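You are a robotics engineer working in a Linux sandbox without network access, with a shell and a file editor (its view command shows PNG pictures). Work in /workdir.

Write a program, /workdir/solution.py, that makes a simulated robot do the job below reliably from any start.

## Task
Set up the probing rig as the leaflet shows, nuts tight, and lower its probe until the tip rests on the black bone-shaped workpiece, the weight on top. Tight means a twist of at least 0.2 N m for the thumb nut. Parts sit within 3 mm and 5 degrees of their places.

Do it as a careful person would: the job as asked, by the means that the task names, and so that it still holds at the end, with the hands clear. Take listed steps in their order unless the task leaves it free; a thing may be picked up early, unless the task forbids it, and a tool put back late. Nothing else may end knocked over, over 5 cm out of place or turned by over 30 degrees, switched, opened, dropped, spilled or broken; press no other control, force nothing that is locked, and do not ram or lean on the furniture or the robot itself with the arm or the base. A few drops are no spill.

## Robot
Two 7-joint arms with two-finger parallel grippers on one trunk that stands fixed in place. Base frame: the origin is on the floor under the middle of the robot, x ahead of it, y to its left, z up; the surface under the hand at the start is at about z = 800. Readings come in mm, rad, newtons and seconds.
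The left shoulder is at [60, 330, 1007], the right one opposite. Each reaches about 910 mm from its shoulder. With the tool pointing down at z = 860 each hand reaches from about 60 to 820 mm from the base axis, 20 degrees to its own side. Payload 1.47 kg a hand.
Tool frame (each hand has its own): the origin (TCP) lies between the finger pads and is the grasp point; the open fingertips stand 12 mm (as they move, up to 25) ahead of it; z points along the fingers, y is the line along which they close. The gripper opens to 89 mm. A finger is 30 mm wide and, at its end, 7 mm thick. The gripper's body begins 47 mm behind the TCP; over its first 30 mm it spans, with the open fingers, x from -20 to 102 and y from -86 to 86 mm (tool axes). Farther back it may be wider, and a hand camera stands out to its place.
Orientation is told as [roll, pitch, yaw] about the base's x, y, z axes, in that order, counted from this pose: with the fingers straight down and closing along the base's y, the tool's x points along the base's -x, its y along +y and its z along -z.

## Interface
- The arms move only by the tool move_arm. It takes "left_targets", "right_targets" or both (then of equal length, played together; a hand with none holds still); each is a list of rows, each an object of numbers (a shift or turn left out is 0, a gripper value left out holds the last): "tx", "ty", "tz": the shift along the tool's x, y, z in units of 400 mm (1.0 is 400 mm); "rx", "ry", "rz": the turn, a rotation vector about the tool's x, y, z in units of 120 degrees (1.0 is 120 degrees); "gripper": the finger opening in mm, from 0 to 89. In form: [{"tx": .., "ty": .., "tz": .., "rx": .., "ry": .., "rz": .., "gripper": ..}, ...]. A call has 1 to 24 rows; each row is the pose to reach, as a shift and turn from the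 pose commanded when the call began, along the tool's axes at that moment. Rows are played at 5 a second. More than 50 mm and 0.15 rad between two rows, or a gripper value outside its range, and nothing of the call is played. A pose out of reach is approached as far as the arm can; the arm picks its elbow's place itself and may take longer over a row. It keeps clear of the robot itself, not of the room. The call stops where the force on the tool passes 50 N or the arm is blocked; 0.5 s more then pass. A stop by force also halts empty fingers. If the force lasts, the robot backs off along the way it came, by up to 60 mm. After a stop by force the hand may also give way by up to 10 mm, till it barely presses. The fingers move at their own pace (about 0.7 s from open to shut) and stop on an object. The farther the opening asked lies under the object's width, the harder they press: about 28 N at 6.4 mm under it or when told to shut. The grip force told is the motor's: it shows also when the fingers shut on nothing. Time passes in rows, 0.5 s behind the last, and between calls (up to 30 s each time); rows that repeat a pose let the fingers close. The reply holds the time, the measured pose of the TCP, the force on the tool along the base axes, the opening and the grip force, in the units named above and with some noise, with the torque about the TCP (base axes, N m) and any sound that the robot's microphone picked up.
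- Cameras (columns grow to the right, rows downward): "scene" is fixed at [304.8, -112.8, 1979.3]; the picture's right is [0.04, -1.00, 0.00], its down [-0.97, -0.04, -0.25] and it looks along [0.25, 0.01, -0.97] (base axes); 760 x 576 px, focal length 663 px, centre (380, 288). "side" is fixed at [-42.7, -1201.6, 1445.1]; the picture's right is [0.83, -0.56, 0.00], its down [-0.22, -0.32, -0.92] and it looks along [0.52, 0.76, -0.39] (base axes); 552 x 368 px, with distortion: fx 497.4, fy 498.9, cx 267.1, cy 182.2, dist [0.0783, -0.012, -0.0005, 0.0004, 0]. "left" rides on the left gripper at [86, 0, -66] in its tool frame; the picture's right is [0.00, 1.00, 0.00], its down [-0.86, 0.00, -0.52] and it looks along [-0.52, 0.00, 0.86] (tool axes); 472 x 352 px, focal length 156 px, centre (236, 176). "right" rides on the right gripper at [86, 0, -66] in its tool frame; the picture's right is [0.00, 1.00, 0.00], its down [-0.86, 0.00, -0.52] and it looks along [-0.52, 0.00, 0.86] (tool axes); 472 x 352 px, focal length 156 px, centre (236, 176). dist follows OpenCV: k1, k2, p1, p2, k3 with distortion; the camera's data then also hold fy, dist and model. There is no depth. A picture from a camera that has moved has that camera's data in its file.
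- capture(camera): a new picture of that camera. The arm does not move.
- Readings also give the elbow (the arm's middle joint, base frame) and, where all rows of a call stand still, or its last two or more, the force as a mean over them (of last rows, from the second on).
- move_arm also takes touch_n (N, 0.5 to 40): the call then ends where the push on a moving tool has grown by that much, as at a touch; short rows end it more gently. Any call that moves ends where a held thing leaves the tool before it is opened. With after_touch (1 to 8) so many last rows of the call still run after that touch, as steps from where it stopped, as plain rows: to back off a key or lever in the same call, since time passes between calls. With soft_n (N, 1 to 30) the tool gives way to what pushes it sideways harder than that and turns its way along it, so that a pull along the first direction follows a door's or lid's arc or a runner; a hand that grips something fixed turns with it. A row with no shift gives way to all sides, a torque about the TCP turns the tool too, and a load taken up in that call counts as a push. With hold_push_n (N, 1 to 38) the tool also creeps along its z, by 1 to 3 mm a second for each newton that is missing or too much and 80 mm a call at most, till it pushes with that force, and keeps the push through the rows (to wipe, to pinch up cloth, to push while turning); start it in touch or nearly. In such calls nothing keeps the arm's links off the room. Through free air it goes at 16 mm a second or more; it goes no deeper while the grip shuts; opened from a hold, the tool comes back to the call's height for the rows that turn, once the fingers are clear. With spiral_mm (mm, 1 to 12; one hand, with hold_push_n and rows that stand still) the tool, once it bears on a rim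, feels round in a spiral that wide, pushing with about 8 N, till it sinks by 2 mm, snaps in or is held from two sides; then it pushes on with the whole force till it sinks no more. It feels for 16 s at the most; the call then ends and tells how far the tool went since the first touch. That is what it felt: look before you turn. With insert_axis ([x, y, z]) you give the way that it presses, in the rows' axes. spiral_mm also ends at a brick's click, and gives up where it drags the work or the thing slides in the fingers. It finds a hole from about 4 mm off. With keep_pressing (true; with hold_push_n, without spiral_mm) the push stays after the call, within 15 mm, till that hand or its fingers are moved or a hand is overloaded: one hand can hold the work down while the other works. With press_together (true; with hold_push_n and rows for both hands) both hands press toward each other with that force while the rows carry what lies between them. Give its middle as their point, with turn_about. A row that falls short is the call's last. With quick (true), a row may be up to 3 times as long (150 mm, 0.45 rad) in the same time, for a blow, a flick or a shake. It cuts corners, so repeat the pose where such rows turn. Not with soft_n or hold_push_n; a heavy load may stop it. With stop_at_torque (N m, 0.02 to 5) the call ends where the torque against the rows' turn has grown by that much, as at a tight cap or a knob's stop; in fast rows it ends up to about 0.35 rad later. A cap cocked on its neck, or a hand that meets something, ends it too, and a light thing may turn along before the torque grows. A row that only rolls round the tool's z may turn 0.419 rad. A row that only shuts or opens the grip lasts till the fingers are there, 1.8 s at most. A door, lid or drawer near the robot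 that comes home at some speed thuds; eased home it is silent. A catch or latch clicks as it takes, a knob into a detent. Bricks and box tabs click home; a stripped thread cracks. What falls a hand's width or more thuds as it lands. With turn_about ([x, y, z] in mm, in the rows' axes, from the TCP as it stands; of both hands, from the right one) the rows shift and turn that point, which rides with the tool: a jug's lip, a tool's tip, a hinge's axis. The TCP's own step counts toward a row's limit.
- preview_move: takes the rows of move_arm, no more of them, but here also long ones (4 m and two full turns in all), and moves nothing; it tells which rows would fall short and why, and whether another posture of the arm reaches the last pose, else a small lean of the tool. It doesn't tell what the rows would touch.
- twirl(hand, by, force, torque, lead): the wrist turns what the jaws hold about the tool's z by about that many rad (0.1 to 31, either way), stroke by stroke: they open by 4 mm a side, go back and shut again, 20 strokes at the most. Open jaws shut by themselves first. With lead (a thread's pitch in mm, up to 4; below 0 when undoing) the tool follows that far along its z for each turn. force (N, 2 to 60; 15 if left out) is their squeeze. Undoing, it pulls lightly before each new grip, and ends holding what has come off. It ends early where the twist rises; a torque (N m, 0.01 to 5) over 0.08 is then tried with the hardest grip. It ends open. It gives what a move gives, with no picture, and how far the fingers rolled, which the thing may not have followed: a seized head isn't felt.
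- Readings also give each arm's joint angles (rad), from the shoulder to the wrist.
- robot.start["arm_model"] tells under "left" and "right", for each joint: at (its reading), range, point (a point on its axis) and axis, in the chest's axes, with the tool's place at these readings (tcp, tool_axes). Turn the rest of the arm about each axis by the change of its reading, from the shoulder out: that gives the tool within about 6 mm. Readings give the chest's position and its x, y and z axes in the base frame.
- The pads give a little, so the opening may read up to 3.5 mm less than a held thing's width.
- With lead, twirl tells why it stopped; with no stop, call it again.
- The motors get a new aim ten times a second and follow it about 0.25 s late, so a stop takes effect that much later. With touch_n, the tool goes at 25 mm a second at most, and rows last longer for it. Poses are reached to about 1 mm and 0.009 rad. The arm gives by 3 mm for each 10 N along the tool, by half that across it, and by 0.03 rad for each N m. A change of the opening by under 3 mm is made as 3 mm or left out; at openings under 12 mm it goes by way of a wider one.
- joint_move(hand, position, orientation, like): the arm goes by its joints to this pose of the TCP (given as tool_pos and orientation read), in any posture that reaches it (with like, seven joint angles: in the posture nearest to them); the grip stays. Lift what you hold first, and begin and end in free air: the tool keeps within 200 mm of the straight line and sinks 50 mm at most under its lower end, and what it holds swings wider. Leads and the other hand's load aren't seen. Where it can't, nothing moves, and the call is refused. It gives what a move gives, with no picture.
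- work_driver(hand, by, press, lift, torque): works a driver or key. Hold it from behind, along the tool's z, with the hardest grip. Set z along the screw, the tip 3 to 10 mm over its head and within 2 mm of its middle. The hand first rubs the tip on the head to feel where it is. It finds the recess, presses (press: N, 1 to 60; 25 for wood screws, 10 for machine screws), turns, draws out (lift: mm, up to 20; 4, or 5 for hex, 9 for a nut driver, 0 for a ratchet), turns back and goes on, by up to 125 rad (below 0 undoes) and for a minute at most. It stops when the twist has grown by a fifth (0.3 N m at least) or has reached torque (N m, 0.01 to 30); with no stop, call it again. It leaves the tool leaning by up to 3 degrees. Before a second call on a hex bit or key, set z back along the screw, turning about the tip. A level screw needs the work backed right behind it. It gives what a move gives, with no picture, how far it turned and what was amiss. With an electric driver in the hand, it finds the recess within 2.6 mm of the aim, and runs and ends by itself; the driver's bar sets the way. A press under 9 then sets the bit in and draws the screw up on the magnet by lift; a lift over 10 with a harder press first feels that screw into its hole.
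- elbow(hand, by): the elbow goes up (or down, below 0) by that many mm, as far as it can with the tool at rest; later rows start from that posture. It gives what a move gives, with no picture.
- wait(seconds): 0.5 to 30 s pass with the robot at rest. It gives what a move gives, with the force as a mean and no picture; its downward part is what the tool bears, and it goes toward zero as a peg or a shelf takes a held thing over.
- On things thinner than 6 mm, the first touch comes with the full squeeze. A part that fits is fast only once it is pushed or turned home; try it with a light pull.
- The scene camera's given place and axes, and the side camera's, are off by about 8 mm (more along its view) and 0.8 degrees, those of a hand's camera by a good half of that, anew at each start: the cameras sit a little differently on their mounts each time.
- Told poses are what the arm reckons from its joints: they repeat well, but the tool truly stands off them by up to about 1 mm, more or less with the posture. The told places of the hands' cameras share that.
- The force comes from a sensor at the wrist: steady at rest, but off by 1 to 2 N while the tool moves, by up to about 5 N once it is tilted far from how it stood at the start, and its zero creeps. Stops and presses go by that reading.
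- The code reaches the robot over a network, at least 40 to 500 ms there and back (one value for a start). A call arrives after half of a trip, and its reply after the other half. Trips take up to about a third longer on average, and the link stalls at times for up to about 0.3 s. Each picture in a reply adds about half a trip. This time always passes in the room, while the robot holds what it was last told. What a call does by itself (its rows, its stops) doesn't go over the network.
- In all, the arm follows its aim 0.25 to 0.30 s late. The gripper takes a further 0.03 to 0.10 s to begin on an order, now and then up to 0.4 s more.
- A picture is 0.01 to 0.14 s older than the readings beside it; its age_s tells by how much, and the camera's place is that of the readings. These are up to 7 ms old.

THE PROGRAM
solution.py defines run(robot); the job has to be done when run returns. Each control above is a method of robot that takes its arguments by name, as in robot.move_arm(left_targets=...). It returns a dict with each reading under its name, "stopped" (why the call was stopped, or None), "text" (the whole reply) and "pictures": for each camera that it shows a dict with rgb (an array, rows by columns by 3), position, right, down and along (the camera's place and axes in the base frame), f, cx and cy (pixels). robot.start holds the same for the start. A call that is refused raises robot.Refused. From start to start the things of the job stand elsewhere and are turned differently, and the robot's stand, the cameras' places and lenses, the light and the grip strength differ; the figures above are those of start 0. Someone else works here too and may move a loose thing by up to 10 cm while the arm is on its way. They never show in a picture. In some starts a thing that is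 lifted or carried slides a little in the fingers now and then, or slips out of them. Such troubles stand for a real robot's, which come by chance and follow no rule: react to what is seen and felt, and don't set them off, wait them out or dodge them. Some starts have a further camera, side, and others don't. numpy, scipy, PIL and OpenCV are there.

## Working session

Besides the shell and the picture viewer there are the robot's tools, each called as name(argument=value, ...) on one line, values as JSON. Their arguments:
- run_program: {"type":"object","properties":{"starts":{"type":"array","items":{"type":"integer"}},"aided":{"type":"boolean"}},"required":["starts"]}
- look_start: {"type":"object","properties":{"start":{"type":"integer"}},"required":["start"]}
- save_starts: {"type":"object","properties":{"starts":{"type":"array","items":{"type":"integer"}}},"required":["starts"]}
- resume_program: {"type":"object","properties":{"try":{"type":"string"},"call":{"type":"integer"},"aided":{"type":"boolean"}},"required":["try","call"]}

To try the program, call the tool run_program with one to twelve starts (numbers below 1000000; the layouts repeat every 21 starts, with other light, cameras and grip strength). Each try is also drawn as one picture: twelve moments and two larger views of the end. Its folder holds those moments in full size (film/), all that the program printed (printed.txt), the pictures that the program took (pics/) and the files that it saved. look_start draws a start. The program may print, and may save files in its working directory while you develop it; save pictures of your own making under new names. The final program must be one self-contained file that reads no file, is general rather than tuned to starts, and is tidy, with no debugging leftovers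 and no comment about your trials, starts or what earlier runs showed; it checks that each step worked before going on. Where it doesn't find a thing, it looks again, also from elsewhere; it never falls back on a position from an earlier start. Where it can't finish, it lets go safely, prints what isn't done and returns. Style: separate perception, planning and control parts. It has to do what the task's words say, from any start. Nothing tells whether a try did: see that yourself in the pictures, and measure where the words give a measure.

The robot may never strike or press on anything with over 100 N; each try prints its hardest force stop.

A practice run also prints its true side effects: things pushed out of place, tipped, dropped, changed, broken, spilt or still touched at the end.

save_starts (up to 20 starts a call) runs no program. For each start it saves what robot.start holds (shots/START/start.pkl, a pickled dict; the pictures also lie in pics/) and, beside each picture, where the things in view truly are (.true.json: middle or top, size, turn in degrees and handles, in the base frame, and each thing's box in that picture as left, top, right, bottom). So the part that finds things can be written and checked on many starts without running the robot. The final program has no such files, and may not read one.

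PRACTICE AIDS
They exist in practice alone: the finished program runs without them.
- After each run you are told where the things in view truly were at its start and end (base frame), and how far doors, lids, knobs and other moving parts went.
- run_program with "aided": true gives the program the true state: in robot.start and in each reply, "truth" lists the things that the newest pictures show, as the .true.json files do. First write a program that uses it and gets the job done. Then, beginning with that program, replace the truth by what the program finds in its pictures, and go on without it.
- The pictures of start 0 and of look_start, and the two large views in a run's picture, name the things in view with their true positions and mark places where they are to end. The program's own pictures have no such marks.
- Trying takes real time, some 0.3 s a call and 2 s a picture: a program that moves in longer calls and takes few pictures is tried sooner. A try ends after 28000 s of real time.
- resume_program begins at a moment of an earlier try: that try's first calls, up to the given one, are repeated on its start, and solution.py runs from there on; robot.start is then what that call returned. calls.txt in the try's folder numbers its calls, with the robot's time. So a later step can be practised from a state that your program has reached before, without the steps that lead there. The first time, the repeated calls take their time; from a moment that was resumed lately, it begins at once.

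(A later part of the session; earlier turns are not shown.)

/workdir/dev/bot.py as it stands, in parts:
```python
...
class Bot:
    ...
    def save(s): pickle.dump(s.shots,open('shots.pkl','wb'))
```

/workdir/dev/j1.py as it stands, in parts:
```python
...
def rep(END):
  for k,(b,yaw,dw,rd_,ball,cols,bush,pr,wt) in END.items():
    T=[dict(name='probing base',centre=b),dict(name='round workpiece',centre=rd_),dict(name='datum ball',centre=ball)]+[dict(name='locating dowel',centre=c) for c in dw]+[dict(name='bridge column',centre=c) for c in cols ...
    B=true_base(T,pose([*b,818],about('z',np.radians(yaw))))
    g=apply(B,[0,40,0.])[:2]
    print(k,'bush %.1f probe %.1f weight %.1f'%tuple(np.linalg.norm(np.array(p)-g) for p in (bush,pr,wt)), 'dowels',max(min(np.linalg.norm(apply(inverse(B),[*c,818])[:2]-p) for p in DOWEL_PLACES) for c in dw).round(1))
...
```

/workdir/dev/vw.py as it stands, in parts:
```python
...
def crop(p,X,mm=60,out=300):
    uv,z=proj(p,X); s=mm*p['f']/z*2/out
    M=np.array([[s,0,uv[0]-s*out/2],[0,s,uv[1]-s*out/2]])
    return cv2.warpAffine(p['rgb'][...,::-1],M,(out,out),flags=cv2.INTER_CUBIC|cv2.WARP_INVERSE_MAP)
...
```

View /workdir/pics/a.png

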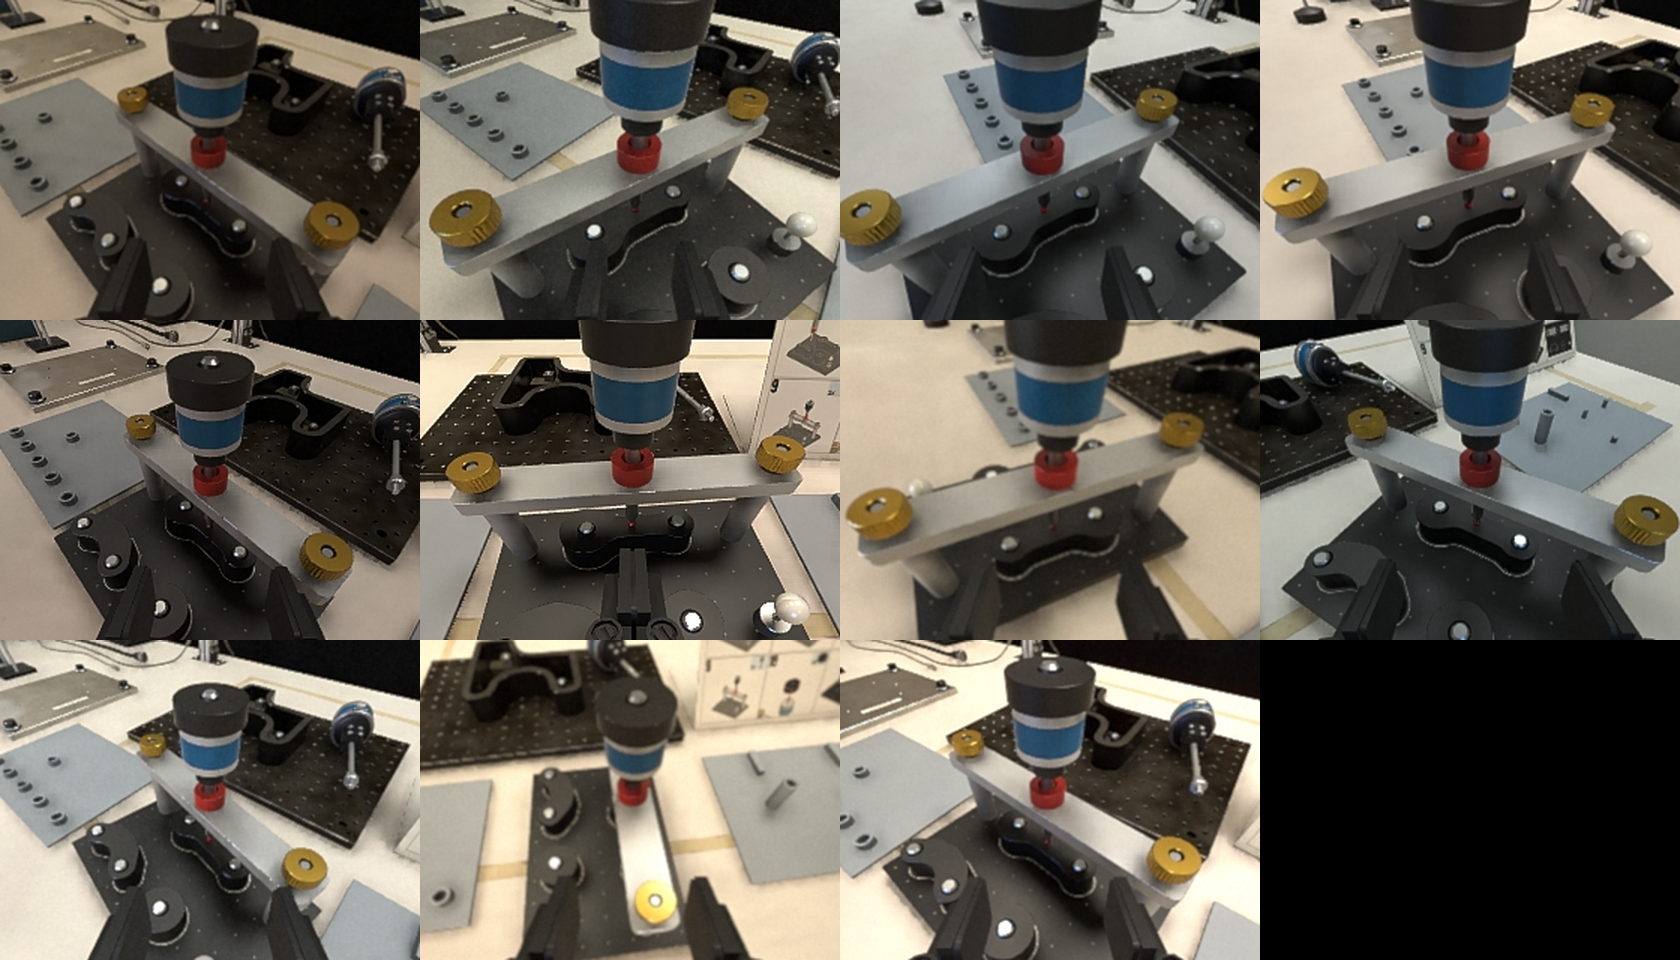

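run_program(starts=[221,222,223,224,225,226,227,228,229,231,251])

```text
start 221: the program ran to its end; ended at 1481 s after 927 calls; force stops 0; side effects: none; picture: runs/049_start221/film.png
truly, at the start (base frame, mm): probing base middle [459.0, 12.0, 858.0], turned -21.0 degrees; locating dowel middle [459.0, 465.0, 821.0], turned 67.0 degrees; locating dowel middle [540.0, 382.0, 827.0], turned 20.0 degrees; locating dowel middle [444.0, 214.0, 821.0], turned 156.0 degrees; locating dowel middle [463.0, 334.0, 827.0], turned -56.0 degrees; locating dowel middle [663.0, 187.0, 827.0], turned 138.0 degrees; bone-shaped workpiece middle [606.0, 378.0, 819.0], turned 86.0 degrees; bowed workpiece middle [587.0, 198.0, 819.0], turned -172.0 degrees; round workpiece middle [569.0, 275.0, 819.0], turned 177.0 degrees; datum ball middle [637.0, 280.0, 834.0], turned -65.0 degrees; bridge column middle [586.0, -253.0, 842.0], turned -84.0 degrees; bridge column middle [654.0, -437.0, 836.0], turned 94.0 degrees; probe bridge middle [641.0, -270.0, 822.0], turned -88.0 degrees; guide bush middle [524.0, -318.0, 818.0], turned 104.0 degrees; plunger probe middle [419.0, -298.0, 821.0], turned 12.0 degrees; probe weight middle [477.0, -215.0, 813.0], turned -148.0 degrees
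truly, at the end (base frame, mm): probing base middle [459.0, 12.0, 858.0], turned -21.0 degrees; locating dowel middle [473.0, -42.0, 827.0], turned 11.0 degrees; locating dowel middle [355.0, -4.0, 827.0], turned -55.0 degrees; locating dowel middle [436.0, 63.0, 827.0], turned 126.0 degrees; locating dowel middle [511.0, 35.0, 827.0], turned 139.0 degrees; locating dowel middle [411.0, -26.0, 827.0], turned 154.0 degrees; bone-shaped workpiece middle [470.0, 50.0, 831.0], turned -21.0 degrees; bowed workpiece middle [386.0, -8.0, 831.0], turned -22.0 degrees; round workpiece middle [473.0, -42.0, 831.0], turned 133.0 degrees; datum ball middle [535.0, -65.0, 835.0], turned -116.0 degrees; bridge column middle [567.0, 14.0, 854.0], turned -67.0 degrees; bridge column middle [380.0, 85.0, 854.0], turned -176.0 degrees; probe bridge middle [472.0, 49.0, 896.0], turned 159.0 degrees; guide bush middle [473.0, 49.0, 904.0], turned 150.0 degrees; plunger probe middle [474.0, 49.0, 917.0], turned -177.0 degrees; probe weight middle [475.0, 49.0, 981.0], turned -148.0 degrees
Trying again: the dowel slipped
Trying again: the bone-shaped workpiece slipped
Trying again: the weight slipped
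The rig is set up.

start 222: the program ran to its end; ended at 1913 s after 1095 calls; force stops 0; side effects: none; picture: runs/049_start222/film.png
truly, at the start (base frame, mm): probing base middle [501.0, 10.0, 858.0], turned -169.0 degrees; locating dowel middle [566.0, 310.0, 827.0], turned 43.0 degrees; locating dowel middle [571.0, 401.0, 827.0], turned -156.0 degrees; locating dowel middle [560.0, 203.0, 827.0], turned 92.0 degrees; locating dowel middle [507.0, 361.0, 827.0], turned -17.0 degrees; locating dowel middle [481.0, 337.0, 827.0], turned -91.0 degrees; bone-shaped workpiece middle [643.0, 426.0, 819.0], turned -59.0 degrees; bowed workpiece middle [628.0, 235.0, 819.0], turned -90.0 degrees; round workpiece middle [442.0, 201.0, 817.0], turned -177.0 degrees; datum ball middle [512.0, 425.0, 834.0], turned -64.0 degrees; bridge column middle [535.0, -191.0, 842.0], turned 176.0 degrees; bridge column middle [580.0, -170.0, 842.0], turned -94.0 degrees; probe bridge middle [634.0, -285.0, 822.0], turned -87.0 degrees; guide bush middle [490.0, -309.0, 818.0], turned -87.0 degrees; plunger probe middle [588.0, -553.0, 821.0], turned -80.0 degrees; probe weight middle [518.0, -367.0, 813.0], turned -132.0 degrees
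truly, at the end (base frame, mm): probing base middle [501.0, 10.0, 858.0], turned -169.0 degrees; locating dowel middle [581.0, 79.0, 827.0], turned 13.0 degrees; locating dowel middle [469.0, -36.0, 827.0], turned 177.0 degrees; locating dowel middle [548.0, -21.0, 827.0], turned -28.0 degrees; locating dowel middle [461.0, 48.0, 827.0], turned -46.0 degrees; locating dowel middle [522.0, 68.0, 827.0], turned -121.0 degrees; bone-shaped workpiece middle [513.0, -27.0, 831.0], turned -169.0 degrees; bowed workpiece middle [553.0, 66.0, 831.0], turned -168.0 degrees; round workpiece middle [461.0, 48.0, 831.0], turned -178.0 degrees; datum ball middle [396.0, 35.0, 835.0], turned -124.0 degrees; bridge column middle [411.0, -48.0, 854.0], turned -154.0 degrees; bridge column middle [607.0, -9.0, 854.0], turned -79.0 degrees; probe bridge middle [508.0, -28.0, 896.0], turned -169.0 degrees; guide bush middle [509.0, -28.0, 904.0], turned 21.0 degrees; plunger probe middle [510.0, -28.0, 917.0], turned -57.0 degrees; probe weight middle [511.0, -28.0, 981.0], turned -104.0 degrees
The rig is set up.

start 223: the program ran to its end; ended at 1845 s after 979 calls; force stops 0; side effects: none; picture: runs/049_start223/film.png
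truly, at the start (base frame, mm): probing base middle [577.0, 23.0, 858.0], turned 2.0 degrees; locating dowel middle [542.0, 321.0, 821.0], turned 10.0 degrees; locating dowel middle [585.0, 232.0, 827.0], turned -105.0 degrees; locating dowel middle [542.0, 167.0, 821.0], turned 97.0 degrees; locating dowel middle [618.0, 252.0, 827.0], turned 44.0 degrees; locating dowel middle [776.0, 365.0, 821.0], turned -89.0 degrees; bone-shaped workpiece middle [730.0, 379.0, 819.0], turned -90.0 degrees; bowed workpiece middle [728.0, 235.0, 819.0], turned -90.0 degrees; round workpiece middle [660.0, 417.0, 819.0], turned -128.0 degrees; datum ball middle [659.0, 308.0, 834.0], turned 98.0 degrees; bridge column middle [634.0, -165.0, 842.0], turned 105.0 degrees; bridge column middle [687.0, -267.0, 842.0], turned -21.0 degrees; probe bridge middle [735.0, -285.0, 822.0], turned -90.0 degrees; guide bush middle [619.0, -335.0, 818.0], turned 149.0 degrees; plunger probe middle [659.0, -216.0, 879.0], turned -90.0 degrees; probe weight middle [548.0, -367.0, 812.0], turned -162.0 degrees
truly, at the end (base frame, mm): probing base middle [577.0, 23.0, 858.0], turned 2.0 degrees; locating dowel middle [536.0, 61.0, 827.0], turned 4.0 degrees; locating dowel middle [611.0, -21.0, 827.0], turned -119.0 degrees; locating dowel middle [616.0, 64.0, 827.0], turned -45.0 degrees; locating dowel middle [547.0, -31.0, 827.0], turned 29.0 degrees; locating dowel middle [488.0, -33.0, 827.0], turned -133.0 degrees; bone-shaped workpiece middle [571.0, 62.0, 831.0], turned 2.0 degrees; bowed workpiece middle [517.0, -24.0, 831.0], turned 1.0 degrees; round workpiece middle [611.0, -22.0, 831.0], turned -172.0 degrees; datum ball middle [677.0, -19.0, 835.0], turned 54.0 degrees;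 bridge column middle [476.0, 60.0, 854.0], turned 56.0 degrees; bridge column middle [676.0, 67.0, 854.0], turned -34.0 degrees; probe bridge middle [576.0, 63.0, 896.0], turned -178.0 degrees; guide bush middle [576.0, 63.0, 904.0], turned 143.0 degrees; plunger probe middle [577.0, 63.0, 917.0], turned -79.0 degrees; probe weight middle [578.0, 63.0, 981.0], turned -122.0 degrees
Trying again: the column slipped
The rig is set up.

start 224: the program ran to its end; ended at 1922 s after 1195 calls; force stops 0; side effects: none; picture: runs/049_start224/film.png
truly, at the start (base frame, mm): probing base middle [660.0, 65.0, 858.0], turned -90.0 degrees; locating dowel middle [596.0, 396.0, 827.0], turned 93.0 degrees; locating dowel middle [664.0, 512.0, 821.0], turned -95.0 degrees; locating dowel middle [721.0, 516.0, 821.0], turned 118.0 degrees; locating dowel middle [670.0, 206.0, 815.0], turned -174.0 degrees; locating dowel middle [562.0, 511.0, 821.0], turned 158.0 degrees; bone-shaped workpiece middle [730.0, 429.0, 819.0], turned -90.0 degrees; bowed workpiece middle [728.0, 285.0, 819.0], turned -90.0 degrees; round workpiece middle [642.0, 463.0, 819.0], turned -142.0 degrees; datum ball middle [581.0, 197.0, 819.0], turned 82.0 degrees; bridge column middle [675.0, -96.0, 842.0], turned -23.0 degrees; bridge column middle [511.0, -141.0, 811.0], turned 91.0 degrees; probe bridge middle [735.0, -235.0, 822.0], turned -90.0 degrees; guide bush middle [556.0, -275.0, 818.0], turned 164.0 degrees; plunger probe middle [665.0, -276.0, 827.0], turned 40.0 degrees; probe weight middle [655.0, -362.0, 813.0], turned -108.0 degrees
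truly, at the end (base frame, mm): probing base middle [646.0, 57.0, 858.0], turned -98.0 degrees; locating dowel middle [680.0, 12.0, 827.0], turned -152.0 degrees; locating dowel middle [607.0, 155.0, 827.0], turned -163.0 degrees; locating dowel middle [599.0, 95.0, 827.0], turned 5.0 degrees; locating dowel middle [597.0, 31.0, 827.0], turned -40.0 degrees; locating dowel middle [691.0, 91.0, 827.0], turned 76.0 degrees; bone-shaped workpiece middle [686.0, 56.0, 831.0], turned -98.0 degrees; bowed workpiece middle [610.0, 124.0, 831.0], turned -98.0 degrees; round workpiece middle [598.0, 32.0, 831.0], turned -180.0 degrees; datum ball middle [588.0, -34.0, 835.0], turned 29.0 degrees; bridge column middle [699.0, 151.0, 854.0], turned -83.0 degrees; bridge column middle [672.0, -47.0, 854.0], turned -50.0 degrees; probe bridge middle [685.0, 52.0, 896.0], turned -98.0 degrees; guide bush middle [686.0, 52.0, 904.0], turned -11.0 degrees; plunger probe middle [686.0, 51.0, 917.0], turned 51.0 degrees; probe weight middle [687.0, 50.0, 981.0], turned -167.0 degrees
The rig is set up.

start 225: the program ran to its end; ended at 2254 s after 1123 calls; force stops 0; side effects: none; picture: runs/049_start225/film.png
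truly, at the start (base frame, mm): probing base middle [570.0, 17.0, 858.0], turned -169.0 degrees; locating dowel middle [590.0, 393.0, 827.0], turned -118.0 degrees; locating dowel middle [594.0, 342.0, 827.0], turned 52.0 degrees; locating dowel middle [669.0, 180.0, 827.0], turned 4.0 degrees; locating dowel middle [575.0, 432.0, 827.0], turned 144.0 degrees; locating dowel middle [636.0, 333.0, 827.0], turned 117.0 degrees; bone-shaped workpiece middle [759.0, 441.0, 819.0], turned -28.0 degrees; bowed workpiece middle [728.0, 235.0, 819.0], turned -90.0 degrees; round workpiece middle [642.0, 270.0, 819.0], turned -97.0 degrees; datum ball middle [642.0, 383.0, 834.0], turned 54.0 degrees; bridge column middle [634.0, -265.0, 842.0], turned -129.0 degrees; bridge column middle [689.0, -260.0, 842.0], turned -93.0 degrees; probe bridge middle [735.0, -285.0, 822.0], turned -90.0 degrees; guide bush middle [533.0, -322.0, 813.0], turned -92.0 degrees; plunger probe middle [654.0, -199.0, 827.0], turned 138.0 degrees; probe weight middle [558.0, -230.0, 813.0], turned 162.0 degrees
truly, at the end (base frame, mm): probing base middle [560.0, 5.0, 858.0], turned -176.0 degrees; locating dowel middle [588.0, 59.0, 827.0], turned -138.0 degrees; locating dowel middle [603.0, -32.0, 827.0], turned -88.0 degrees; locating dowel middle [648.0, 64.0, 827.0], turned -17.0 degrees; locating dowel middle [523.0, -38.0, 827.0], turned 162.0 degrees; locating dowel middle [525.0, 47.0, 827.0], turned 80.0 degrees; bone-shaped workpiece middle [566.0, -35.0, 831.0], turned -176.0 degrees; bowed workpiece middle [619.0, 54.0, 831.0], turned -175.0 degrees; round workpiece middle [525.0, 47.0, 831.0], turned -133.0 degrees; datum ball middle [459.0, 42.0, 835.0], turned 17.0 degrees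; bridge column middle [464.0, -42.0, 854.0], turned -98.0 degrees; bridge column middle [663.0, -27.0, 854.0], turned -64.0 degrees; probe bridge middle [564.0, -34.0, 896.0], turned -176.0 degrees; guide bush middle [564.0, -35.0, 904.0], turned 72.0 degrees; plunger probe middle [564.0, -36.0, 917.0], turned 171.0 degrees; probe weight middle [565.0, -36.0, 981.0], turned 175.0 degrees
Trying again: the dowel is not where it was
The rig is set up.

start 226: the program ran to its end; ended at 2003 s after 1120 calls; force stops 0; side effects: none; picture: runs/049_start226/film.png
truly, at the start (base frame, mm): probing base middle [660.0, -35.0, 858.0], turned -90.0 degrees; locating dowel middle [661.0, 387.0, 827.0], turned -77.0 degrees; locating dowel middle [559.0, 244.0, 827.0], turned -136.0 degrees; locating dowel middle [760.0, 119.0, 821.0], turned -37.0 degrees; locating dowel middle [616.0, 387.0, 827.0], turned -125.0 degrees; locating dowel middle [644.0, 340.0, 827.0], turned 33.0 degrees; bone-shaped workpiece middle [756.0, 382.0, 819.0], turned -106.0 degrees; bowed workpiece middle [728.0, 185.0, 819.0], turned -90.0 degrees; round workpiece middle [641.0, 248.0, 819.0], turned 126.0 degrees; datum ball middle [570.0, 415.0, 828.0], turned 176.0 degrees; bridge column middle [541.0, -299.0, 836.0], turned -8.0 degrees; bridge column middle [557.0, -228.0, 842.0], turned 45.0 degrees; probe bridge middle [735.0, -335.0, 822.0], turned -90.0 degrees; guide bush middle [524.0, -380.0, 814.0], turned 90.0 degrees; plunger probe middle [667.0, -332.0, 827.0], turned 143.0 degrees; probe weight middle [590.0, -435.0, 813.0], turned -90.0 degrees
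truly, at the end (base frame, mm): probing base middle [652.0, -30.0, 858.0], turned -86.0 degrees; locating dowel middle [609.0, -66.0, 827.0], turned -73.0 degrees; locating dowel middle [688.0, 13.0, 827.0], turned -132.0 degrees; locating dowel middle [593.0, 57.0, 827.0], turned -2.0 degrees; locating dowel middle [598.0, -3.0, 827.0], turned -152.0 degrees; locating dowel middle [695.0, -67.0, 827.0], turned -8.0 degrees; bone-shaped workpiece middle [691.0, -23.0, 831.0], turned -86.0 degrees; bowed workpiece middle [603.0, 28.0, 831.0], turned -86.0 degrees; round workpiece middle [610.0, -66.0, 831.0], turned 100.0 degrees; datum ball middle [615.0, -131.0, 835.0], turned 120.0 degrees; bridge column middle [684.0, 73.0, 854.0], turned 21.0 degrees; bridge column middle [700.0, -126.0, 854.0], turned 44.0 degrees; probe bridge middle [691.0, -26.0, 896.0], turned -86.0 degrees; guide bush middle [691.0, -27.0, 904.0], turned -60.0 degrees; plunger probe middle [691.0, -28.0, 917.0], turned 9.0 degrees; probe weight middle [691.0, -29.0, 981.0], turned -46.0 degrees
The rig is set up.

start 227: the program ran to its end; ended at 3108 s after 1732 calls; force stops 0; side effects: none; picture: runs/049_start227/film.png
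truly, at the start (base frame, mm): probing base middle [571.0, 6.0, 858.0], turned -83.0 degrees; locating dowel middle [726.0, 303.0, 821.0], turned -91.0 degrees; locating dowel middle [564.0, 166.0, 821.0], turned 93.0 degrees; locating dowel middle [596.0, 304.0, 827.0], turned 99.0 degrees; locating dowel middle [665.0, 330.0, 827.0], turned 160.0 degrees; locating dowel middle [506.0, 200.0, 827.0], turned -35.0 degrees; bone-shaped workpiece middle [645.0, 465.0, 818.0], turned 24.0 degrees; bowed workpiece middle [668.0, 236.0, 819.0], turned -92.0 degrees; round workpiece middle [489.0, 278.0, 818.0], turned 58.0 degrees; datum ball middle [529.0, 460.0, 834.0], turned 99.0 degrees; bridge column middle [604.0, -359.0, 842.0], turned -18.0 degrees; bridge column middle [580.0, -160.0, 842.0], turned -167.0 degrees; probe bridge middle [685.0, -285.0, 822.0], turned -90.0 degrees; guide bush middle [494.0, -383.0, 813.0], turned 163.0 degrees; plunger probe middle [608.0, -297.0, 827.0], turned -35.0 degrees; probe weight middle [604.0, -435.0, 811.0], turned -118.0 degrees
truly, at the end (base frame, mm): probing base middle [571.0, 6.0, 858.0], turned -83.0 degrees; locating dowel middle [516.0, 31.0, 827.0], turned -124.0 degrees; locating dowel middle [531.0, -31.0, 827.0], turned 42.0 degrees; locating dowel middle [606.0, 51.0, 827.0], turned 38.0 degrees; locating dowel middle [616.0, -29.0, 827.0], turned -125.0 degrees; locating dowel middle [509.0, 91.0, 827.0], turned -46.0 degrees; bone-shaped workpiece middle [611.0, 15.0, 831.0], turned -83.0 degrees; bowed workpiece middle [520.0, 62.0, 831.0], turned -85.0 degrees; round workpiece middle [531.0, -32.0, 831.0], turned -1.0 degrees; datum ball middle [539.0, -96.0, 835.0], turned 123.0 degrees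; bridge column middle [624.0, -89.0, 854.0], turned 12.0 degrees; bridge column middle [599.0, 110.0, 854.0], turned -167.0 degrees; probe bridge middle [611.0, 11.0, 896.0], turned -83.0 degrees; guide bush middle [611.0, 12.0, 904.0], turned -69.0 degrees; plunger probe middle [612.0, 12.0, 917.0], turned 169.0 degrees; probe weight middle [613.0, 12.0, 981.0], turned -26.0 degrees
Trying again: the bone-shaped workpiece slipped
Trying again: the datum ball slipped
Trying again: the thumb nut is not where it was
The rig is set up.

start 228: the program ran to its end; ended at 2095 s after 1305 calls; force stops 0; side effects: none; picture: runs/049_start228/film.png
truly, at the start (base frame, mm): probing base middle [535.0, -26.0, 858.0], turned -92.0 degrees; locating dowel middle [604.0, 419.0, 821.0], turned 164.0 degrees; locating dowel middle [470.0, 240.0, 827.0], turned 129.0 degrees; locating dowel middle [464.0, 364.0, 827.0], turned 104.0 degrees; locating dowel middle [493.0, 346.0, 827.0], turned 176.0 degrees; locating dowel middle [553.0, 253.0, 827.0], turned 27.0 degrees; bone-shaped workpiece middle [630.0, 329.0, 819.0], turned -90.0 degrees; bowed workpiece middle [628.0, 185.0, 819.0], turned -90.0 degrees; round workpiece middle [541.0, 325.0, 819.0], turned 25.0 degrees; datum ball middle [547.0, 390.0, 834.0], turned 61.0 degrees; bridge column middle [586.0, -379.0, 842.0], turned -106.0 degrees; bridge column middle [497.0, -295.0, 842.0], turned 145.0 degrees; probe bridge middle [631.0, -333.0, 822.0], turned -92.0 degrees; guide bush middle [623.0, -165.0, 814.0], turned -174.0 degrees; plunger probe middle [491.0, -222.0, 827.0], turned -146.0 degrees; probe weight middle [525.0, -478.0, 812.0], turned 132.0 degrees
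truly, at the end (base frame, mm): probing base middle [535.0, -26.0, 858.0], turned -92.0 degrees; locating dowel middle [489.0, -56.0, 827.0], turned 150.0 degrees; locating dowel middle [576.0, 13.0, 827.0], turned 83.0 degrees; locating dowel middle [573.0, -67.0, 827.0], turned 163.0 degrees; locating dowel middle [484.0, 8.0, 827.0], turned 131.0 degrees; locating dowel middle [486.0, 68.0, 827.0], turned 13.0 degrees; bone-shaped workpiece middle [575.0, -23.0, 831.0], turned -92.0 degrees; bowed workpiece middle [493.0, 38.0, 831.0], turned -93.0 degrees; round workpiece middle [489.0, -56.0, 831.0], turned 56.0 degrees; datum ball middle [486.0, -122.0, 835.0], turned 17.0 degrees; bridge column middle [571.0, -127.0, 854.0], turned -89.0 degrees; bridge column middle [579.0, 73.0, 854.0], turned 177.0 degrees; probe bridge middle [575.0, -27.0, 896.0], turned -92.0 degrees; guide bush middle [575.0, -27.0, 904.0], turned -95.0 degrees; plunger probe middle [575.0, -28.0, 917.0], turned -19.0 degrees; probe weight middle [575.0, -29.0, 981.0], turned -154.0 degrees
The rig is set up.

start 229: the program ran to its end; ended at 1455 s after 943 calls; force stops 0; side effects: none; picture: runs/049_start229/film.png
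truly, at the start (base frame, mm): probing base middle [512.0, 68.0, 858.0], turned 100.0 degrees; locating dowel middle [641.0, 406.0, 827.0], turned -173.0 degrees; locating dowel middle [540.0, 384.0, 827.0], turned 47.0 degrees; locating dowel middle [512.0, 393.0, 827.0], turned -19.0 degrees; locating dowel middle [634.0, 378.0, 827.0], turned 95.0 degrees; locating dowel middle [697.0, 413.0, 827.0], turned -149.0 degrees; bone-shaped workpiece middle [655.0, 511.0, 818.0], turned 153.0 degrees; bowed workpiece middle [696.0, 305.0, 819.0], turned 109.0 degrees; round workpiece middle [599.0, 307.0, 819.0], turned 95.0 degrees; datum ball middle [526.0, 517.0, 828.0], turned -59.0 degrees; bridge column middle [656.0, -248.0, 842.0], turned -178.0 degrees; bridge column middle [603.0, -178.0, 842.0], turned 101.0 degrees; probe bridge middle [699.0, -258.0, 822.0], turned -89.0 degrees; guide bush middle [527.0, -196.0, 818.0], turned -6.0 degrees; plunger probe middle [584.0, -295.0, 827.0], turned -174.0 degrees; probe weight middle [580.0, -368.0, 813.0], turned 118.0 degrees
truly, at the end (base frame, mm): probing base middle [512.0, 68.0, 858.0], turned 100.0 degrees; locating dowel middle [569.0, 45.0, 827.0], turned 155.0 degrees; locating dowel middle [551.0, 107.0, 827.0], turned 18.0 degrees; locating dowel middle [479.0, 22.0, 827.0], turned 56.0 degrees; locating dowel middle [466.0, 101.0, 827.0], turned -25.0 degrees; locating dowel middle [579.0, -14.0, 827.0], turned -179.0 degrees; bone-shaped workpiece middle [474.0, 57.0, 831.0], turned 100.0 degrees; bowed workpiece middle [567.0, 14.0, 831.0], turned 99.0 degrees; round workpiece middle [552.0, 106.0, 831.0], turned 65.0 degrees; datum ball middle [540.0, 172.0, 835.0], turned -105.0 degrees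; bridge column middle [490.0, -37.0, 854.0], turned -164.0 degrees; bridge column middle [456.0, 160.0, 854.0], turned 130.0 degrees; probe bridge middle [472.0, 62.0, 896.0], turned -81.0 degrees; guide bush middle [473.0, 62.0, 904.0], turned -37.0 degrees; plunger probe middle [474.0, 61.0, 917.0], turned -171.0 degrees; probe weight middle [475.0, 61.0, 981.0], turned -171.0 degrees
Trying again: the thumb nut is not where it was
Trying again: the weight slipped
The rig is set up.

start 231: the program ran to its end; ended at 2195 s after 1139 calls; force stops 0; side effects: none; picture: runs/049_start231/film.png
truly, at the start (base frame, mm): probing base middle [553.0, -60.0, 858.0], turned 178.0 degrees; locating dowel middle [633.0, 290.0, 827.0], turned 109.0 degrees; locating dowel middle [568.0, 432.0, 821.0], turned 144.0 degrees; locating dowel middle [640.0, 416.0, 821.0], turned 18.0 degrees; locating dowel middle [740.0, 285.0, 827.0], turned 156.0 degrees; locating dowel middle [646.0, 145.0, 827.0], turned 92.0 degrees; bone-shaped workpiece middle [770.0, 358.0, 819.0], turned -160.0 degrees; bowed workpiece middle [728.0, 185.0, 819.0], turned -90.0 degrees; round workpiece middle [658.0, 191.0, 819.0], turned 75.0 degrees; datum ball middle [587.0, 118.0, 828.0], turned 52.0 degrees; bridge column middle [677.0, -310.0, 842.0], turned -73.0 degrees; bridge column middle [691.0, -393.0, 842.0], turned -2.0 degrees; probe bridge middle [739.0, -326.0, 822.0], turned -88.0 degrees; guide bush middle [571.0, -255.0, 819.0], turned 51.0 degrees; plunger probe middle [670.0, -510.0, 821.0], turned -10.0 degrees; probe weight middle [545.0, -487.0, 807.0], turned 52.0 degrees
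truly, at the end (base frame, mm): probing base middle [553.0, -60.0, 858.0], turned 178.0 degrees; locating dowel middle [646.0, -11.0, 827.0], turned 79.0 degrees; locating dowel middle [592.0, -102.0, 827.0], turned -37.0 degrees; locating dowel middle [512.0, -99.0, 827.0], turned -27.0 degrees; locating dowel middle [586.0, -9.0, 827.0], turned 128.0 degrees; locating dowel middle [523.0, -14.0, 827.0], turned 153.0 degrees; bone-shaped workpiece middle [555.0, -101.0, 831.0], turned 178.0 degrees; bowed workpiece middle [616.0, -18.0, 831.0], turned 178.0 degrees; round workpiece middle [523.0, -15.0, 831.0], turned 60.0 degrees; datum ball middle [457.0, -12.0, 835.0], turned 83.0 degrees; bridge column middle [651.0, -103.0, 854.0], turned -58.0 degrees; bridge column middle [452.0, -97.0, 854.0], turned 28.0 degrees; probe bridge middle [552.0, -100.0, 896.0], turned -2.0 degrees; guide bush middle [552.0, -100.0, 903.0], turned 179.0 degrees; plunger probe middle [552.0, -101.0, 917.0], turned -42.0 degrees; probe weight middle [553.0, -101.0, 981.0], turned 67.0 degrees
The rig is set up.

start 251: the program ran to its end; ended at 2697 s after 1635 calls; force stops 0; side effects: none; picture: runs/049_start251/film.png
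truly, at the start (base frame, mm): probing base middle [670.0, 26.0, 858.0], turned -87.0 degrees; locating dowel middle [541.0, 187.0, 821.0], turned 77.0 degrees; locating dowel middle [564.0, 325.0, 827.0], turned 156.0 degrees; locating dowel middle [632.0, 189.0, 827.0], turned -174.0 degrees; locating dowel middle [681.0, 308.0, 827.0], turned -156.0 degrees; locating dowel middle [617.0, 477.0, 806.0], turned -1.0 degrees; bone-shaped workpiece middle [730.0, 379.0, 819.0], turned -90.0 degrees; bowed workpiece middle [738.0, 224.0, 819.0], turned 103.0 degrees; round workpiece middle [657.0, 401.0, 819.0], turned 157.0 degrees; datum ball middle [549.0, 281.0, 828.0], turned -65.0 degrees; bridge column middle [698.0, -308.0, 842.0], turned 142.0 degrees; bridge column middle [611.0, -414.0, 842.0], turned 127.0 degrees; probe bridge middle [769.0, -373.0, 815.0], turned 88.0 degrees; guide bush middle [647.0, -277.0, 818.0], turned -69.0 degrees; plunger probe middle [659.0, -216.0, 879.0], turned -90.0 degrees; probe weight middle [545.0, -379.0, 811.0], turned -180.0 degrees
truly, at the end (base frame, mm): probing base middle [657.0, 16.0, 858.0], turned -95.0 degrees; locating dowel middle [700.0, 52.0, 827.0], turned -51.0 degrees; locating dowel middle [693.0, -27.0, 827.0], turned 114.0 degrees; locating dowel middle [614.0, 112.0, 827.0], turned 149.0 degrees; locating dowel middle [608.0, 52.0, 827.0], turned 167.0 degrees; locating dowel middle [610.0, -12.0, 827.0], turned -175.0 degrees; bone-shaped workpiece middle [697.0, 17.0, 831.0], turned -95.0 degrees; bowed workpiece middle [619.0, 81.0, 831.0], turned -95.0 degrees; round workpiece middle [610.0, -12.0, 831.0], turned 91.0 degrees; datum ball middle [604.0, -77.0, 835.0], turned -102.0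 degrees; bridge column middle [706.0, 112.0, 854.0], turned 82.0 degrees; bridge column middle [688.0, -87.0, 854.0], turned 159.0 degrees; probe bridge middle [697.0, 13.0, 896.0], turned -95.0 degrees; guide bush middle [697.0, 13.0, 904.0], turned -22.0 degrees; plunger probe middle [698.0, 13.0, 917.0], turned 111.0 degrees; probe weight middle [698.0, 13.0, 981.0], turned -146.0 degrees
Trying again: the dowel is not seen in its place
Trying again: the fingers did not meet the bridge
The rig is set up.
```

```bash
cd /workdir/dev && cat > j2.py <<'X'
from j1 import rep
END={
221:((459,12),-21,[(473,-42),(355,-4),(436,63),(511,35),(411,-26)],(473,-42),(535,-65),[(567,14),(380,85)],(473,49),(474,49),(475,49)),
222:((501,10),-169,[(581,79),(469,-36),(548,-21),(461,48),(522,68)],(461,48),(396,35),[(411,-48),(607,-9)],(509,-28),(510,-28),(511,-28)),
223:((577,23),2,[(536,61),(611,-21),(616,64),(547,-31),(488,-33)],(611,-22),(677,-19),[(476,60),(676,67)],(576,63),(577,63),(578,63)),
224:((646,57),-98,[(680,12),(607,155),(599,95),(597,31),(691,91)],(598,32),(588,-34),[(699,151),(672,-47)],(686,52),(686,51),(687,50)),
225:((560,5),-176,[(588,59),(603,-32),(648,64),(523,-38),(525,47)],(525,47),(459,42),[(464,-42),(663,-27)],(564,-35),(564,-36),(565,-36)),
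226:((652,-30),-86,[(609,-66),(688,13),(593,57),(598,-3),(695,-67)],(610,-66),(615,-131),[(684,73),(700,-126)],(691,-27),(691,-28),(691,-29)),
227:((571,6),-83,[(516,31),(531,-31),(606,51),(616,-29),(509,91)],(531,-32),(539,-96),[(624,-89),(599,110)],(611,12),(612,12),(613,12)),
228:((535,-26),-92,[(489,-56),(576,13),(573,-67),(484,8),(486,68)],(489,-56),(486,-122),[(571,-127),(579,73)],(575,-27),(575,-28),(575,-29)),
229:((512,68),100,[(569,45),(551,107),(479,22),(466,101),(579,-14)],(552,106),(540,172),[(490,-37),(456,160)],(473,62),(474,61),(475,61)),
231:((553,-60),178,[(646,-11),(592,-102),(512,-99),(586,-9),(523,-14)],(523,-15),(457,-12),[(651,-103),(452,-97)],(552,-100),(552,-101),(553,-101)),
251:((657,16),-95,[(700,52),(693,-27),(614,112),(608,52),(610,-12)],(610,-12),(604,-77),[(706,112),(688,-87)],(697,13),(698,13),(698,13)),
}
rep(END)
X
python3 j2.py
cd /workdir && python3 - <<'X'
from PIL import Image
import glob
ks=[221,222,223,224,225,226,227,228,229,231,251]
W=Image.new('RGB',(4*420,3*320))
for i,k in enumerate(ks):
    f=sorted(glob.glob(f'runs/049_start{k}/pics/*_left.png')+glob.glob(f'runs/049_start{k}/pics/*_right.png'),key=lambda s:int(s.split('/')[-1].split('_')[0]))[-2]
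    W.paste(Image.open(f).crop((96,40,376,253)).resize((420,320),Image.LANCZOS),((i%4)*420,(i//4)*320))
W.save('pics/a.png')
W=Image.new('RGB',(4*420,3*320))
for i,k in enumerate(ks):
    f=sorted(glob.glob(f'runs/049_start{k}/film/*.png'))[-1]
    W.paste(Image.open(f).resize((420,320),Image.LANCZOS),((i%4)*420,(i//4)*320))
W.save('pics/b.png')
X
cat src/e_control.py
```

```text
221 bush 0.4 probe 0.6 weight 1.6 dowels 0.5
222 bush 1.0 probe 1.6 weight 2.4 dowels 0.9
223 bush 0.4 probe 1.2 weight 2.2 dowels 0.7
224 bush 0.6 probe 0.6 weight 2.0 dowels 0.7
225 bush 0.8 probe 1.3 weight 2.1 dowels 0.4
226 bush 0.8 probe 1.3 weight 2.2 dowels 0.7
227 bush 1.1 probe 1.3 weight 2.1 dowels 0.4
228 bush 0.3 probe 0.8 weight 1.8 dowels 0.4
229 bush 0.8 probe 1.3 weight 2.3 dowels 0.4
231 bush 0.2 probe 0.9 weight 1.5 dowels 0.7
251 bush 0.5 probe 1.1 weight 1.1 dowels 0.6
# ======================================================================================================================
# Control
# ======================================================================================================================

ROLL_RANGE, NUT_OPENING = 2.6, 38.0
SIDEWAYS_GIVE = 0.15


class Hand:
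    """One arm with its gripper and camera; `load` is the part that it holds, told in the tool's frame."""

    def __init__(self, robot, name):
        self.robot, self.name, self.reply = robot, name, robot.start
        self.arm = Arm(robot.start, name)
        self.aim = self.tool
        self.mount = inverse(self.tool) @ told_camera(robot.start["pictures"][name])
        self.seat = np.eye(4)
        self.load, self.load_width = None, 0.0

    def read(self, quantity):
        return np.array(self.reply[f"{self.name}_{quantity}"], float)

    @property
    def tool(self):
        return pose(self.read("tool_pos"), rotation_from_reading(self.read("orientation")))

    @property
    def joints(self):
        return self.read("joint angles")

    @property
    def rolled(self):
        """How far the wrist has turned the tool about its z from the middle of its range."""
        return self.arm.roll_sense * self.joints[6]

    @property
    def opening(self):
        return float(self.read("width"))

    @property
    def load_skin(self):
        return swept_skin(self.load, self.opening) if self.load else ()

    def height_over(self, frame):
        return self.tool[2, 3] - frame[2, 3]

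    def call(self, control, aim, **arguments):
        """Makes a call, keeping track of the commanded pose and the load; tells why it stopped early, if it did."""
        self.reply = getattr(self.robot, control)(**arguments)
        stopped = self.reply["stopped"]
        distance, angle = gap(aim, self.tool)
        self.aim = self.tool if stopped or distance > 2.5 or angle > 0.025 else aim
        if self.load and (self.opening < self.load_width - 5.0 or "left the tool" in str(stopped)):
            load, self.load = self.load, None
            self.wait(1.5)
            if self.opening > 3.0:
                self.load, self.load_width = load, self.opening
            raise Setback(f"the {load.shape.name} slipped", apply(self.tool, load.centre))
        return stopped

    def play(self, poses, opening=None, **options):
        rows = []
        for step in inverse(self.aim) @ np.array(poses):
            values = np.r_[step[:3, 3] / 400.0, turn_vector(step[:3, :3]) / np.radians(120.0)]
            rows.append(dict(zip(("tx", "ty", "tz", "rx", "ry", "rz"), values.tolist())))
            if opening is not None:
                rows[-1]["gripper"] = float(np.clip(opening, 0.0, 89.0))
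        return self.call("move_arm", poses[-1], **{f"{self.name}_targets": rows}, **options)

    def wait(self, seconds=0.5):
        self.call("wait", self.aim, seconds=seconds)

    def grip(self, opening):
        self.play([self.aim] * 2, opening)

    def line(self, target, step=25.0, **options):
        """Moves straight to a pose, in rows of about `step` mm."""
        distance, angle = gap(self.aim, target)
        count = int(np.clip(np.ceil(max(distance / step, angle / 0.1)), 1, 24))
        return self.play(between(self.aim, target, np.arange(1, count + 1) / count), **options)

    def feel(self, target, force=4.0, step=2.0):
        """Moves straight to a pose until something resists; tells whether something did."""
        count = int(gap(self.aim, target)[0] // (24 * step)) + 1
        legs = between(self.aim, target, np.arange(1, count + 1) / count)
        return any(self.line(leg, step, touch_n=force) for leg in legs)

    def glide(self, target, force=8.0):
        """Moves straight to a pose through what should be free air."""
        if self.feel(target, force, 5.0):
            raise Setback("the hand met something on its way")

    def roll(self, angle, shift=np.zeros(3), step=0.3, **options):
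        """Turns about the tool's own axis, with a small shift on the way."""
        count = int(max(abs(angle) / step, np.linalg.norm(shift) / 2.0)) + 1
        shares = np.arange(1, count + 1) / count
        turned = self.aim @ pose(np.zeros(3), about("z", shares * angle))
        return self.play(shifted(turned, np.outer(shares, shift)), **options)

    def swing(self, joints, tool=None):
        """Goes by the joints to a posture, in legs so short that the arm seeks no way of its own."""
        tool = self.arm.forward(joints[None])[0][0] if tool is None else tool
        change = np.abs(joints - self.joints).max()
        if change < 2.0 and self.arm.bulge(self.joints, joints) < 70.0:
            try:
                if self.call("joint_move", tool, hand=self.name, position=tool[:3, 3].tolist(),
                             orientation=reading_from_rotation(tool[:3, :3]).tolist(), like=joints.tolist()):
                    raise Setback("the arm was stopped on its way", self.tool[:3, 3])
                return
            except self.robot.Refused:
                if change < 0.4:
                    raise
        self.swing((self.joints + joints) / 2)
        if np.abs(joints - self.joints).max() > 0.9 * change:
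            raise Setback("the arm did not take the posture that it was to")
        self.swing(joints, tool)

    def try_travel(self, terrain, tool, joints):
        """Goes through free air to a pose in the given posture; tells whether there was a way."""
        for roundabout in (False, True):
            route = plan_route(self.arm, terrain, self.joints, joints, self.opening, self.load_skin, roundabout)
            with contextlib.suppress(self.robot.Refused):
                for posture in route or ():
                    self.swing(posture, tool if posture is joints else None)
                return route is not None
        return False

    def travel(self, terrain, tool, joints):
        if not self.try_travel(terrain, tool, joints):
            raise Setback("there is no clear way for the arm")

    def hover(self, terrain, stance, height):
        """Travels to a place at least so far over a stance."""
        perch = plan_perch(self.arm, terrain, stance.tool, stance.joints, height, self.opening, self.load_skin)
        if perch is None:
            raise Setback("there is no room for the hand over the place")
        self.travel(terrain, *perch)

    def rise(self, terrain, height=0.0):
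        """Goes up by at least `height` and until the arm is free to travel, straight for as long as it can."""
        start = self.aim
        perch = plan_perch(self.arm, terrain, start, self.joints, height, self.opening, self.load_skin)
        wanting = 12.0 - travel_room(terrain, start, self.opening, self.load_skin)
        end = perch[0] if perch else raised(start, np.clip(wanting, height, 160.0))
        ladder = raised(start, np.linspace(0.0, end[2, 3] - start[2, 3], 9))
        reached = np.sum(np.cumprod(np.isfinite(self.arm.solve(ladder[1:], self.joints)[1])))
        for target in (ladder[reached], end):
            if gap(self.aim, target)[0] > 3.0:
                self.glide(target, 12.0)

    def park(self, terrain):
        if gap(self.tool, self.arm.rest)[0] > 20.0:
            self.travel(terrain, self.arm.rest, self.arm.solve(self.arm.rest[None])[0][0])

    def look(self):
        self.wait()
        picture = self.robot.capture(camera=self.name)["pictures"][self.name]
        return View(picture, self.tool @ self.mount, self.seat, self.tool, self.opening)

    def look_from(self, terrain, target, vantages):
        """Views of a point from each (turn from straight ahead, distance, lean) that the arm can get to."""
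        views = []
        for turned, distance, lean in vantages:
            facing = np.arctan2(*(target - self.arm.shoulder)[1::-1]) + turned
            vantage = plan_view(self.arm, terrain, target, facing, distance, lean, self.opening, self.load_skin)
            if vantage is not None and self.try_travel(terrain, *vantage):
                views.append(self.look())
        return views

    def lift_to_clear(self, tool, top):
        """How far over this pose the tool has to be for the fingers to pass over the height `top`."""
        return max(0.0, top + 6.0 - apply(tool, hand_skin(round(self.opening))[0])[:, 2].min())

    def take(self, load, width):
        """Shuts the fingers on a part that is this wide between them; tells whether they hold it."""
        self.grip(0.0)
        if width - 5.0 < self.opening < width + 3.0:
            self.load, self.load_width = load, self.opening
        return self.load is not None

    def loosen(self):
        """Opens fingers that are shut on anything but a load."""
        if not self.load and (self.read("grasp_force") > 4.0 or self.opening < 3.0):
            self.grip(self.opening + 2.5 + RELEASE_GAP)

    def let_go(self, room=RELEASE_GAP):
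        """Opens the fingers and takes them up past the part that they held."""
        top = apply(self.tool, self.load.skin)[:, 2].max()
        self.load = None
        self.grip(self.opening + 2.5 + room)
        self.glide(raised(self.aim, self.lift_to_clear(self.tool, top)))

    def set_down(self):
        """Lowers the load onto whatever is under it, and lets it go."""
        lowest = apply(self.tool, self.load.skin)[:, 2].min()
        self.feel(raised(self.aim, min(-3.0, TABLE_LEVEL - lowest - 10.0)), 2.5, 1.5)
        self.let_go()

    def lay_out(self, terrain, stance):
        """Brings a dangling load down in an arc until it is all but level over the place of a stance."""
        arc = laying_arc(stance.tool, self.load)
        self.hover(terrain, Stance(stance.part, arc[0], stance.joints), 20.0)
        for tool in arc:
            self.glide(tool)

    def slide_home(self, target, stroke):
        """Lowers the load until it bottoms, feeling round for the opening where it lands on a rim."""
        for _ in range(3):
            self.feel(raised(self.aim, target[2, 3] - 3.5 - self.aim[2, 3]))
            before = self.height_over(target)
            if before < 2.5:
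                return
            self.play([self.aim] * 2, hold_push_n=10.0, spiral_mm=4.0, insert_axis=(target[:3, :3].T @ -UP).tolist())
            self.line(raised(self.aim, 4.0))
            self.aim = self.tool
            self.feel(raised(self.aim, -6.0))
            if before - self.height_over(target) < 1.5:
                break
        if self.height_over(target) > min(stroke - 3.0, 10.0):
            raise Setback(f"the {self.load.shape.name} did not go home")

    def dab(self, target, stroke):
        """Lowers the load towards a pose; tells whether it went into its opening, and lifts it off the rim if not."""
        self.feel(raised(target, stroke + 4.0))
        if self.feel(raised(target, min(stroke - 6.0, 12.0)), 3.0) and self.height_over(target) > stroke - 10.0:
            self.line(raised(self.aim, 4.0))
            return False
        return True

    def dab_home(self, targets, stroke):
        """Lowers the load gently until it bottoms, at the first of the targets where it finds its opening."""
        target = next((target for target in targets if self.dab(target, stroke)), None)
        if target is None:
            raise Setback(f"the {self.load.shape.name} did not find its opening")
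        for force in (1.5, 3.0, 5.0):
            if self.height_over(target) > 2.5:
                self.feel(raised(target, -9.0), force, 0.9)
        if self.height_over(target) > 12.5:
            raise Setback(f"the {self.load.shape.name} did not go home")

    def stir(self, correction):
        """Moves the part between the fingers by `correction` and leads it round that place in a shrinking spiral.

        This works the foot of the rod that the part sits on to the middle of the rod's guide."""
        opening = self.opening
        self.grip(0.0)
        middle = raised(correction @ self.aim, 0.4)
        self.line(middle, 2.0)
        radii = np.interp(np.arange(96), [0, 12, 84, 95], [4.2, 3.2, 0.9, 0.0])
        spiral = at_height(np.tile(circle(1.0, count=12), (8, 1)) * radii[:, None], 0.0)
        for turns in np.split(spiral, 4):
            self.play(shifted(middle, turns))
        self.grip(opening)

    def true_up(self, lift, axis, correction):
        """Draws the part between the fingers up along `axis`, moves it by `correction` and sets it down again."""
        opening, start = self.opening, self.aim
        self.grip(0.0)
        self.feel(shifted(start, lift * axis), 8.0)
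        self.line(raised(correction @ start, lift), 2.0)
        self.feel(raised(self.aim, -lift - 4.0), 1.0, 0.8)
        self.grip(self.opening + 4.0)
        self.grip(opening)

    def nudge(self, tool, shift):
        """Presses the shut fingertips on what they should meet at a pose, and draws it along as far as it comes easily.

        Tells whether they met anything."""
        if not self.feel(raised(tool, -9.0), 3.0, 1.5):
            return False
        self.line(raised(self.aim, -2.5))
        if self.feel(shifted(self.aim, shift), 10.0, 3.0):
            self.line(shifted(self.aim, -2.0 * unit(shift)))
        return True

    def drag(self, pull):
        """Pulls something heavy along the table, as far as it comes without force, and eases off again."""
        start, way, length = self.tool[:3, 3], unit(pull), np.linalg.norm(pull)
        for _ in range(int(length / 6.0) + 6):
            left = length - (self.tool[:3, 3] - start) @ way
            if left < 1.5 or abs(self.read("contact_force") @ way) > 40.0:
                break
            self.line(shifted(self.aim, min(left, 6.0) * way), 2.0)
        self.line(shifted(self.aim, -22.0 * way), 6.0)
        self.aim = self.tool

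    def screw(self, angle):
        """Turns a gripped nut along its thread; tells whether it came to a stop."""
        return self.roll(angle, -angle / (2 * np.pi) * THREAD_PITCH * UP, stop_at_torque=0.12)

    def run_down(self, seat, thread):
        """Turns the nut between the open fingers down to its seat, stroke by stroke, till the tool is at `seat`."""
        sink = ROLL_RANGE / np.pi * THREAD_PITCH
        for _ in range(int(thread / sink) + 3):
            self.roll(-ROLL_RANGE - self.rolled, seat + sink * UP - self.aim[:3, 3], 0.38)
            self.grip(0.0)
            if abs(self.opening - 2 * NUT.radius) > 5.0:
                raise Setback("the fingers did not close on the nut")
            stopped = self.screw(2 * ROLL_RANGE)
            self.grip(NUT_OPENING)
            if stopped:
                return

    def wring(self, top):
        """Presses the shut fingertips on a nut's top and turns, which gives more twist than their grip on its rim does.

        `top` is the tool's place when they touch the seated nut. Gives the twist that the nut bore."""
        self.roll(-self.rolled, step=0.38)
        self.glide(pose(top + 10.0 * UP, self.aim[:3, :3]))
        self.wait()
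        idle_force, idle_torque = self.read("contact_force"), self.read("wrist_torque")
        self.feel(raised(self.aim, -17.0))
        if not -5.0 < self.tool[2, 3] - top[2] < 3.0:
            raise Setback("the nut is not on its seat")
        self.play([self.aim] * 10, hold_push_n=38.0)
        twist = 0.0
        for _ in range(5):
            pushed = (self.read("contact_force") - idle_force) * [1.0, 1.0, 0.0]
            self.roll(0.12, SIDEWAYS_GIVE * pushed, 0.07, hold_push_n=38.0)
            twist = max(twist, (idle_torque - self.read("wrist_torque")) @ self.tool[:3, 2])
        for _ in range(5):
            if self.tool[2, 3] < top[2] + 8.0:
                self.line(raised(self.aim, 15.0), 5.0)
        return twist
```

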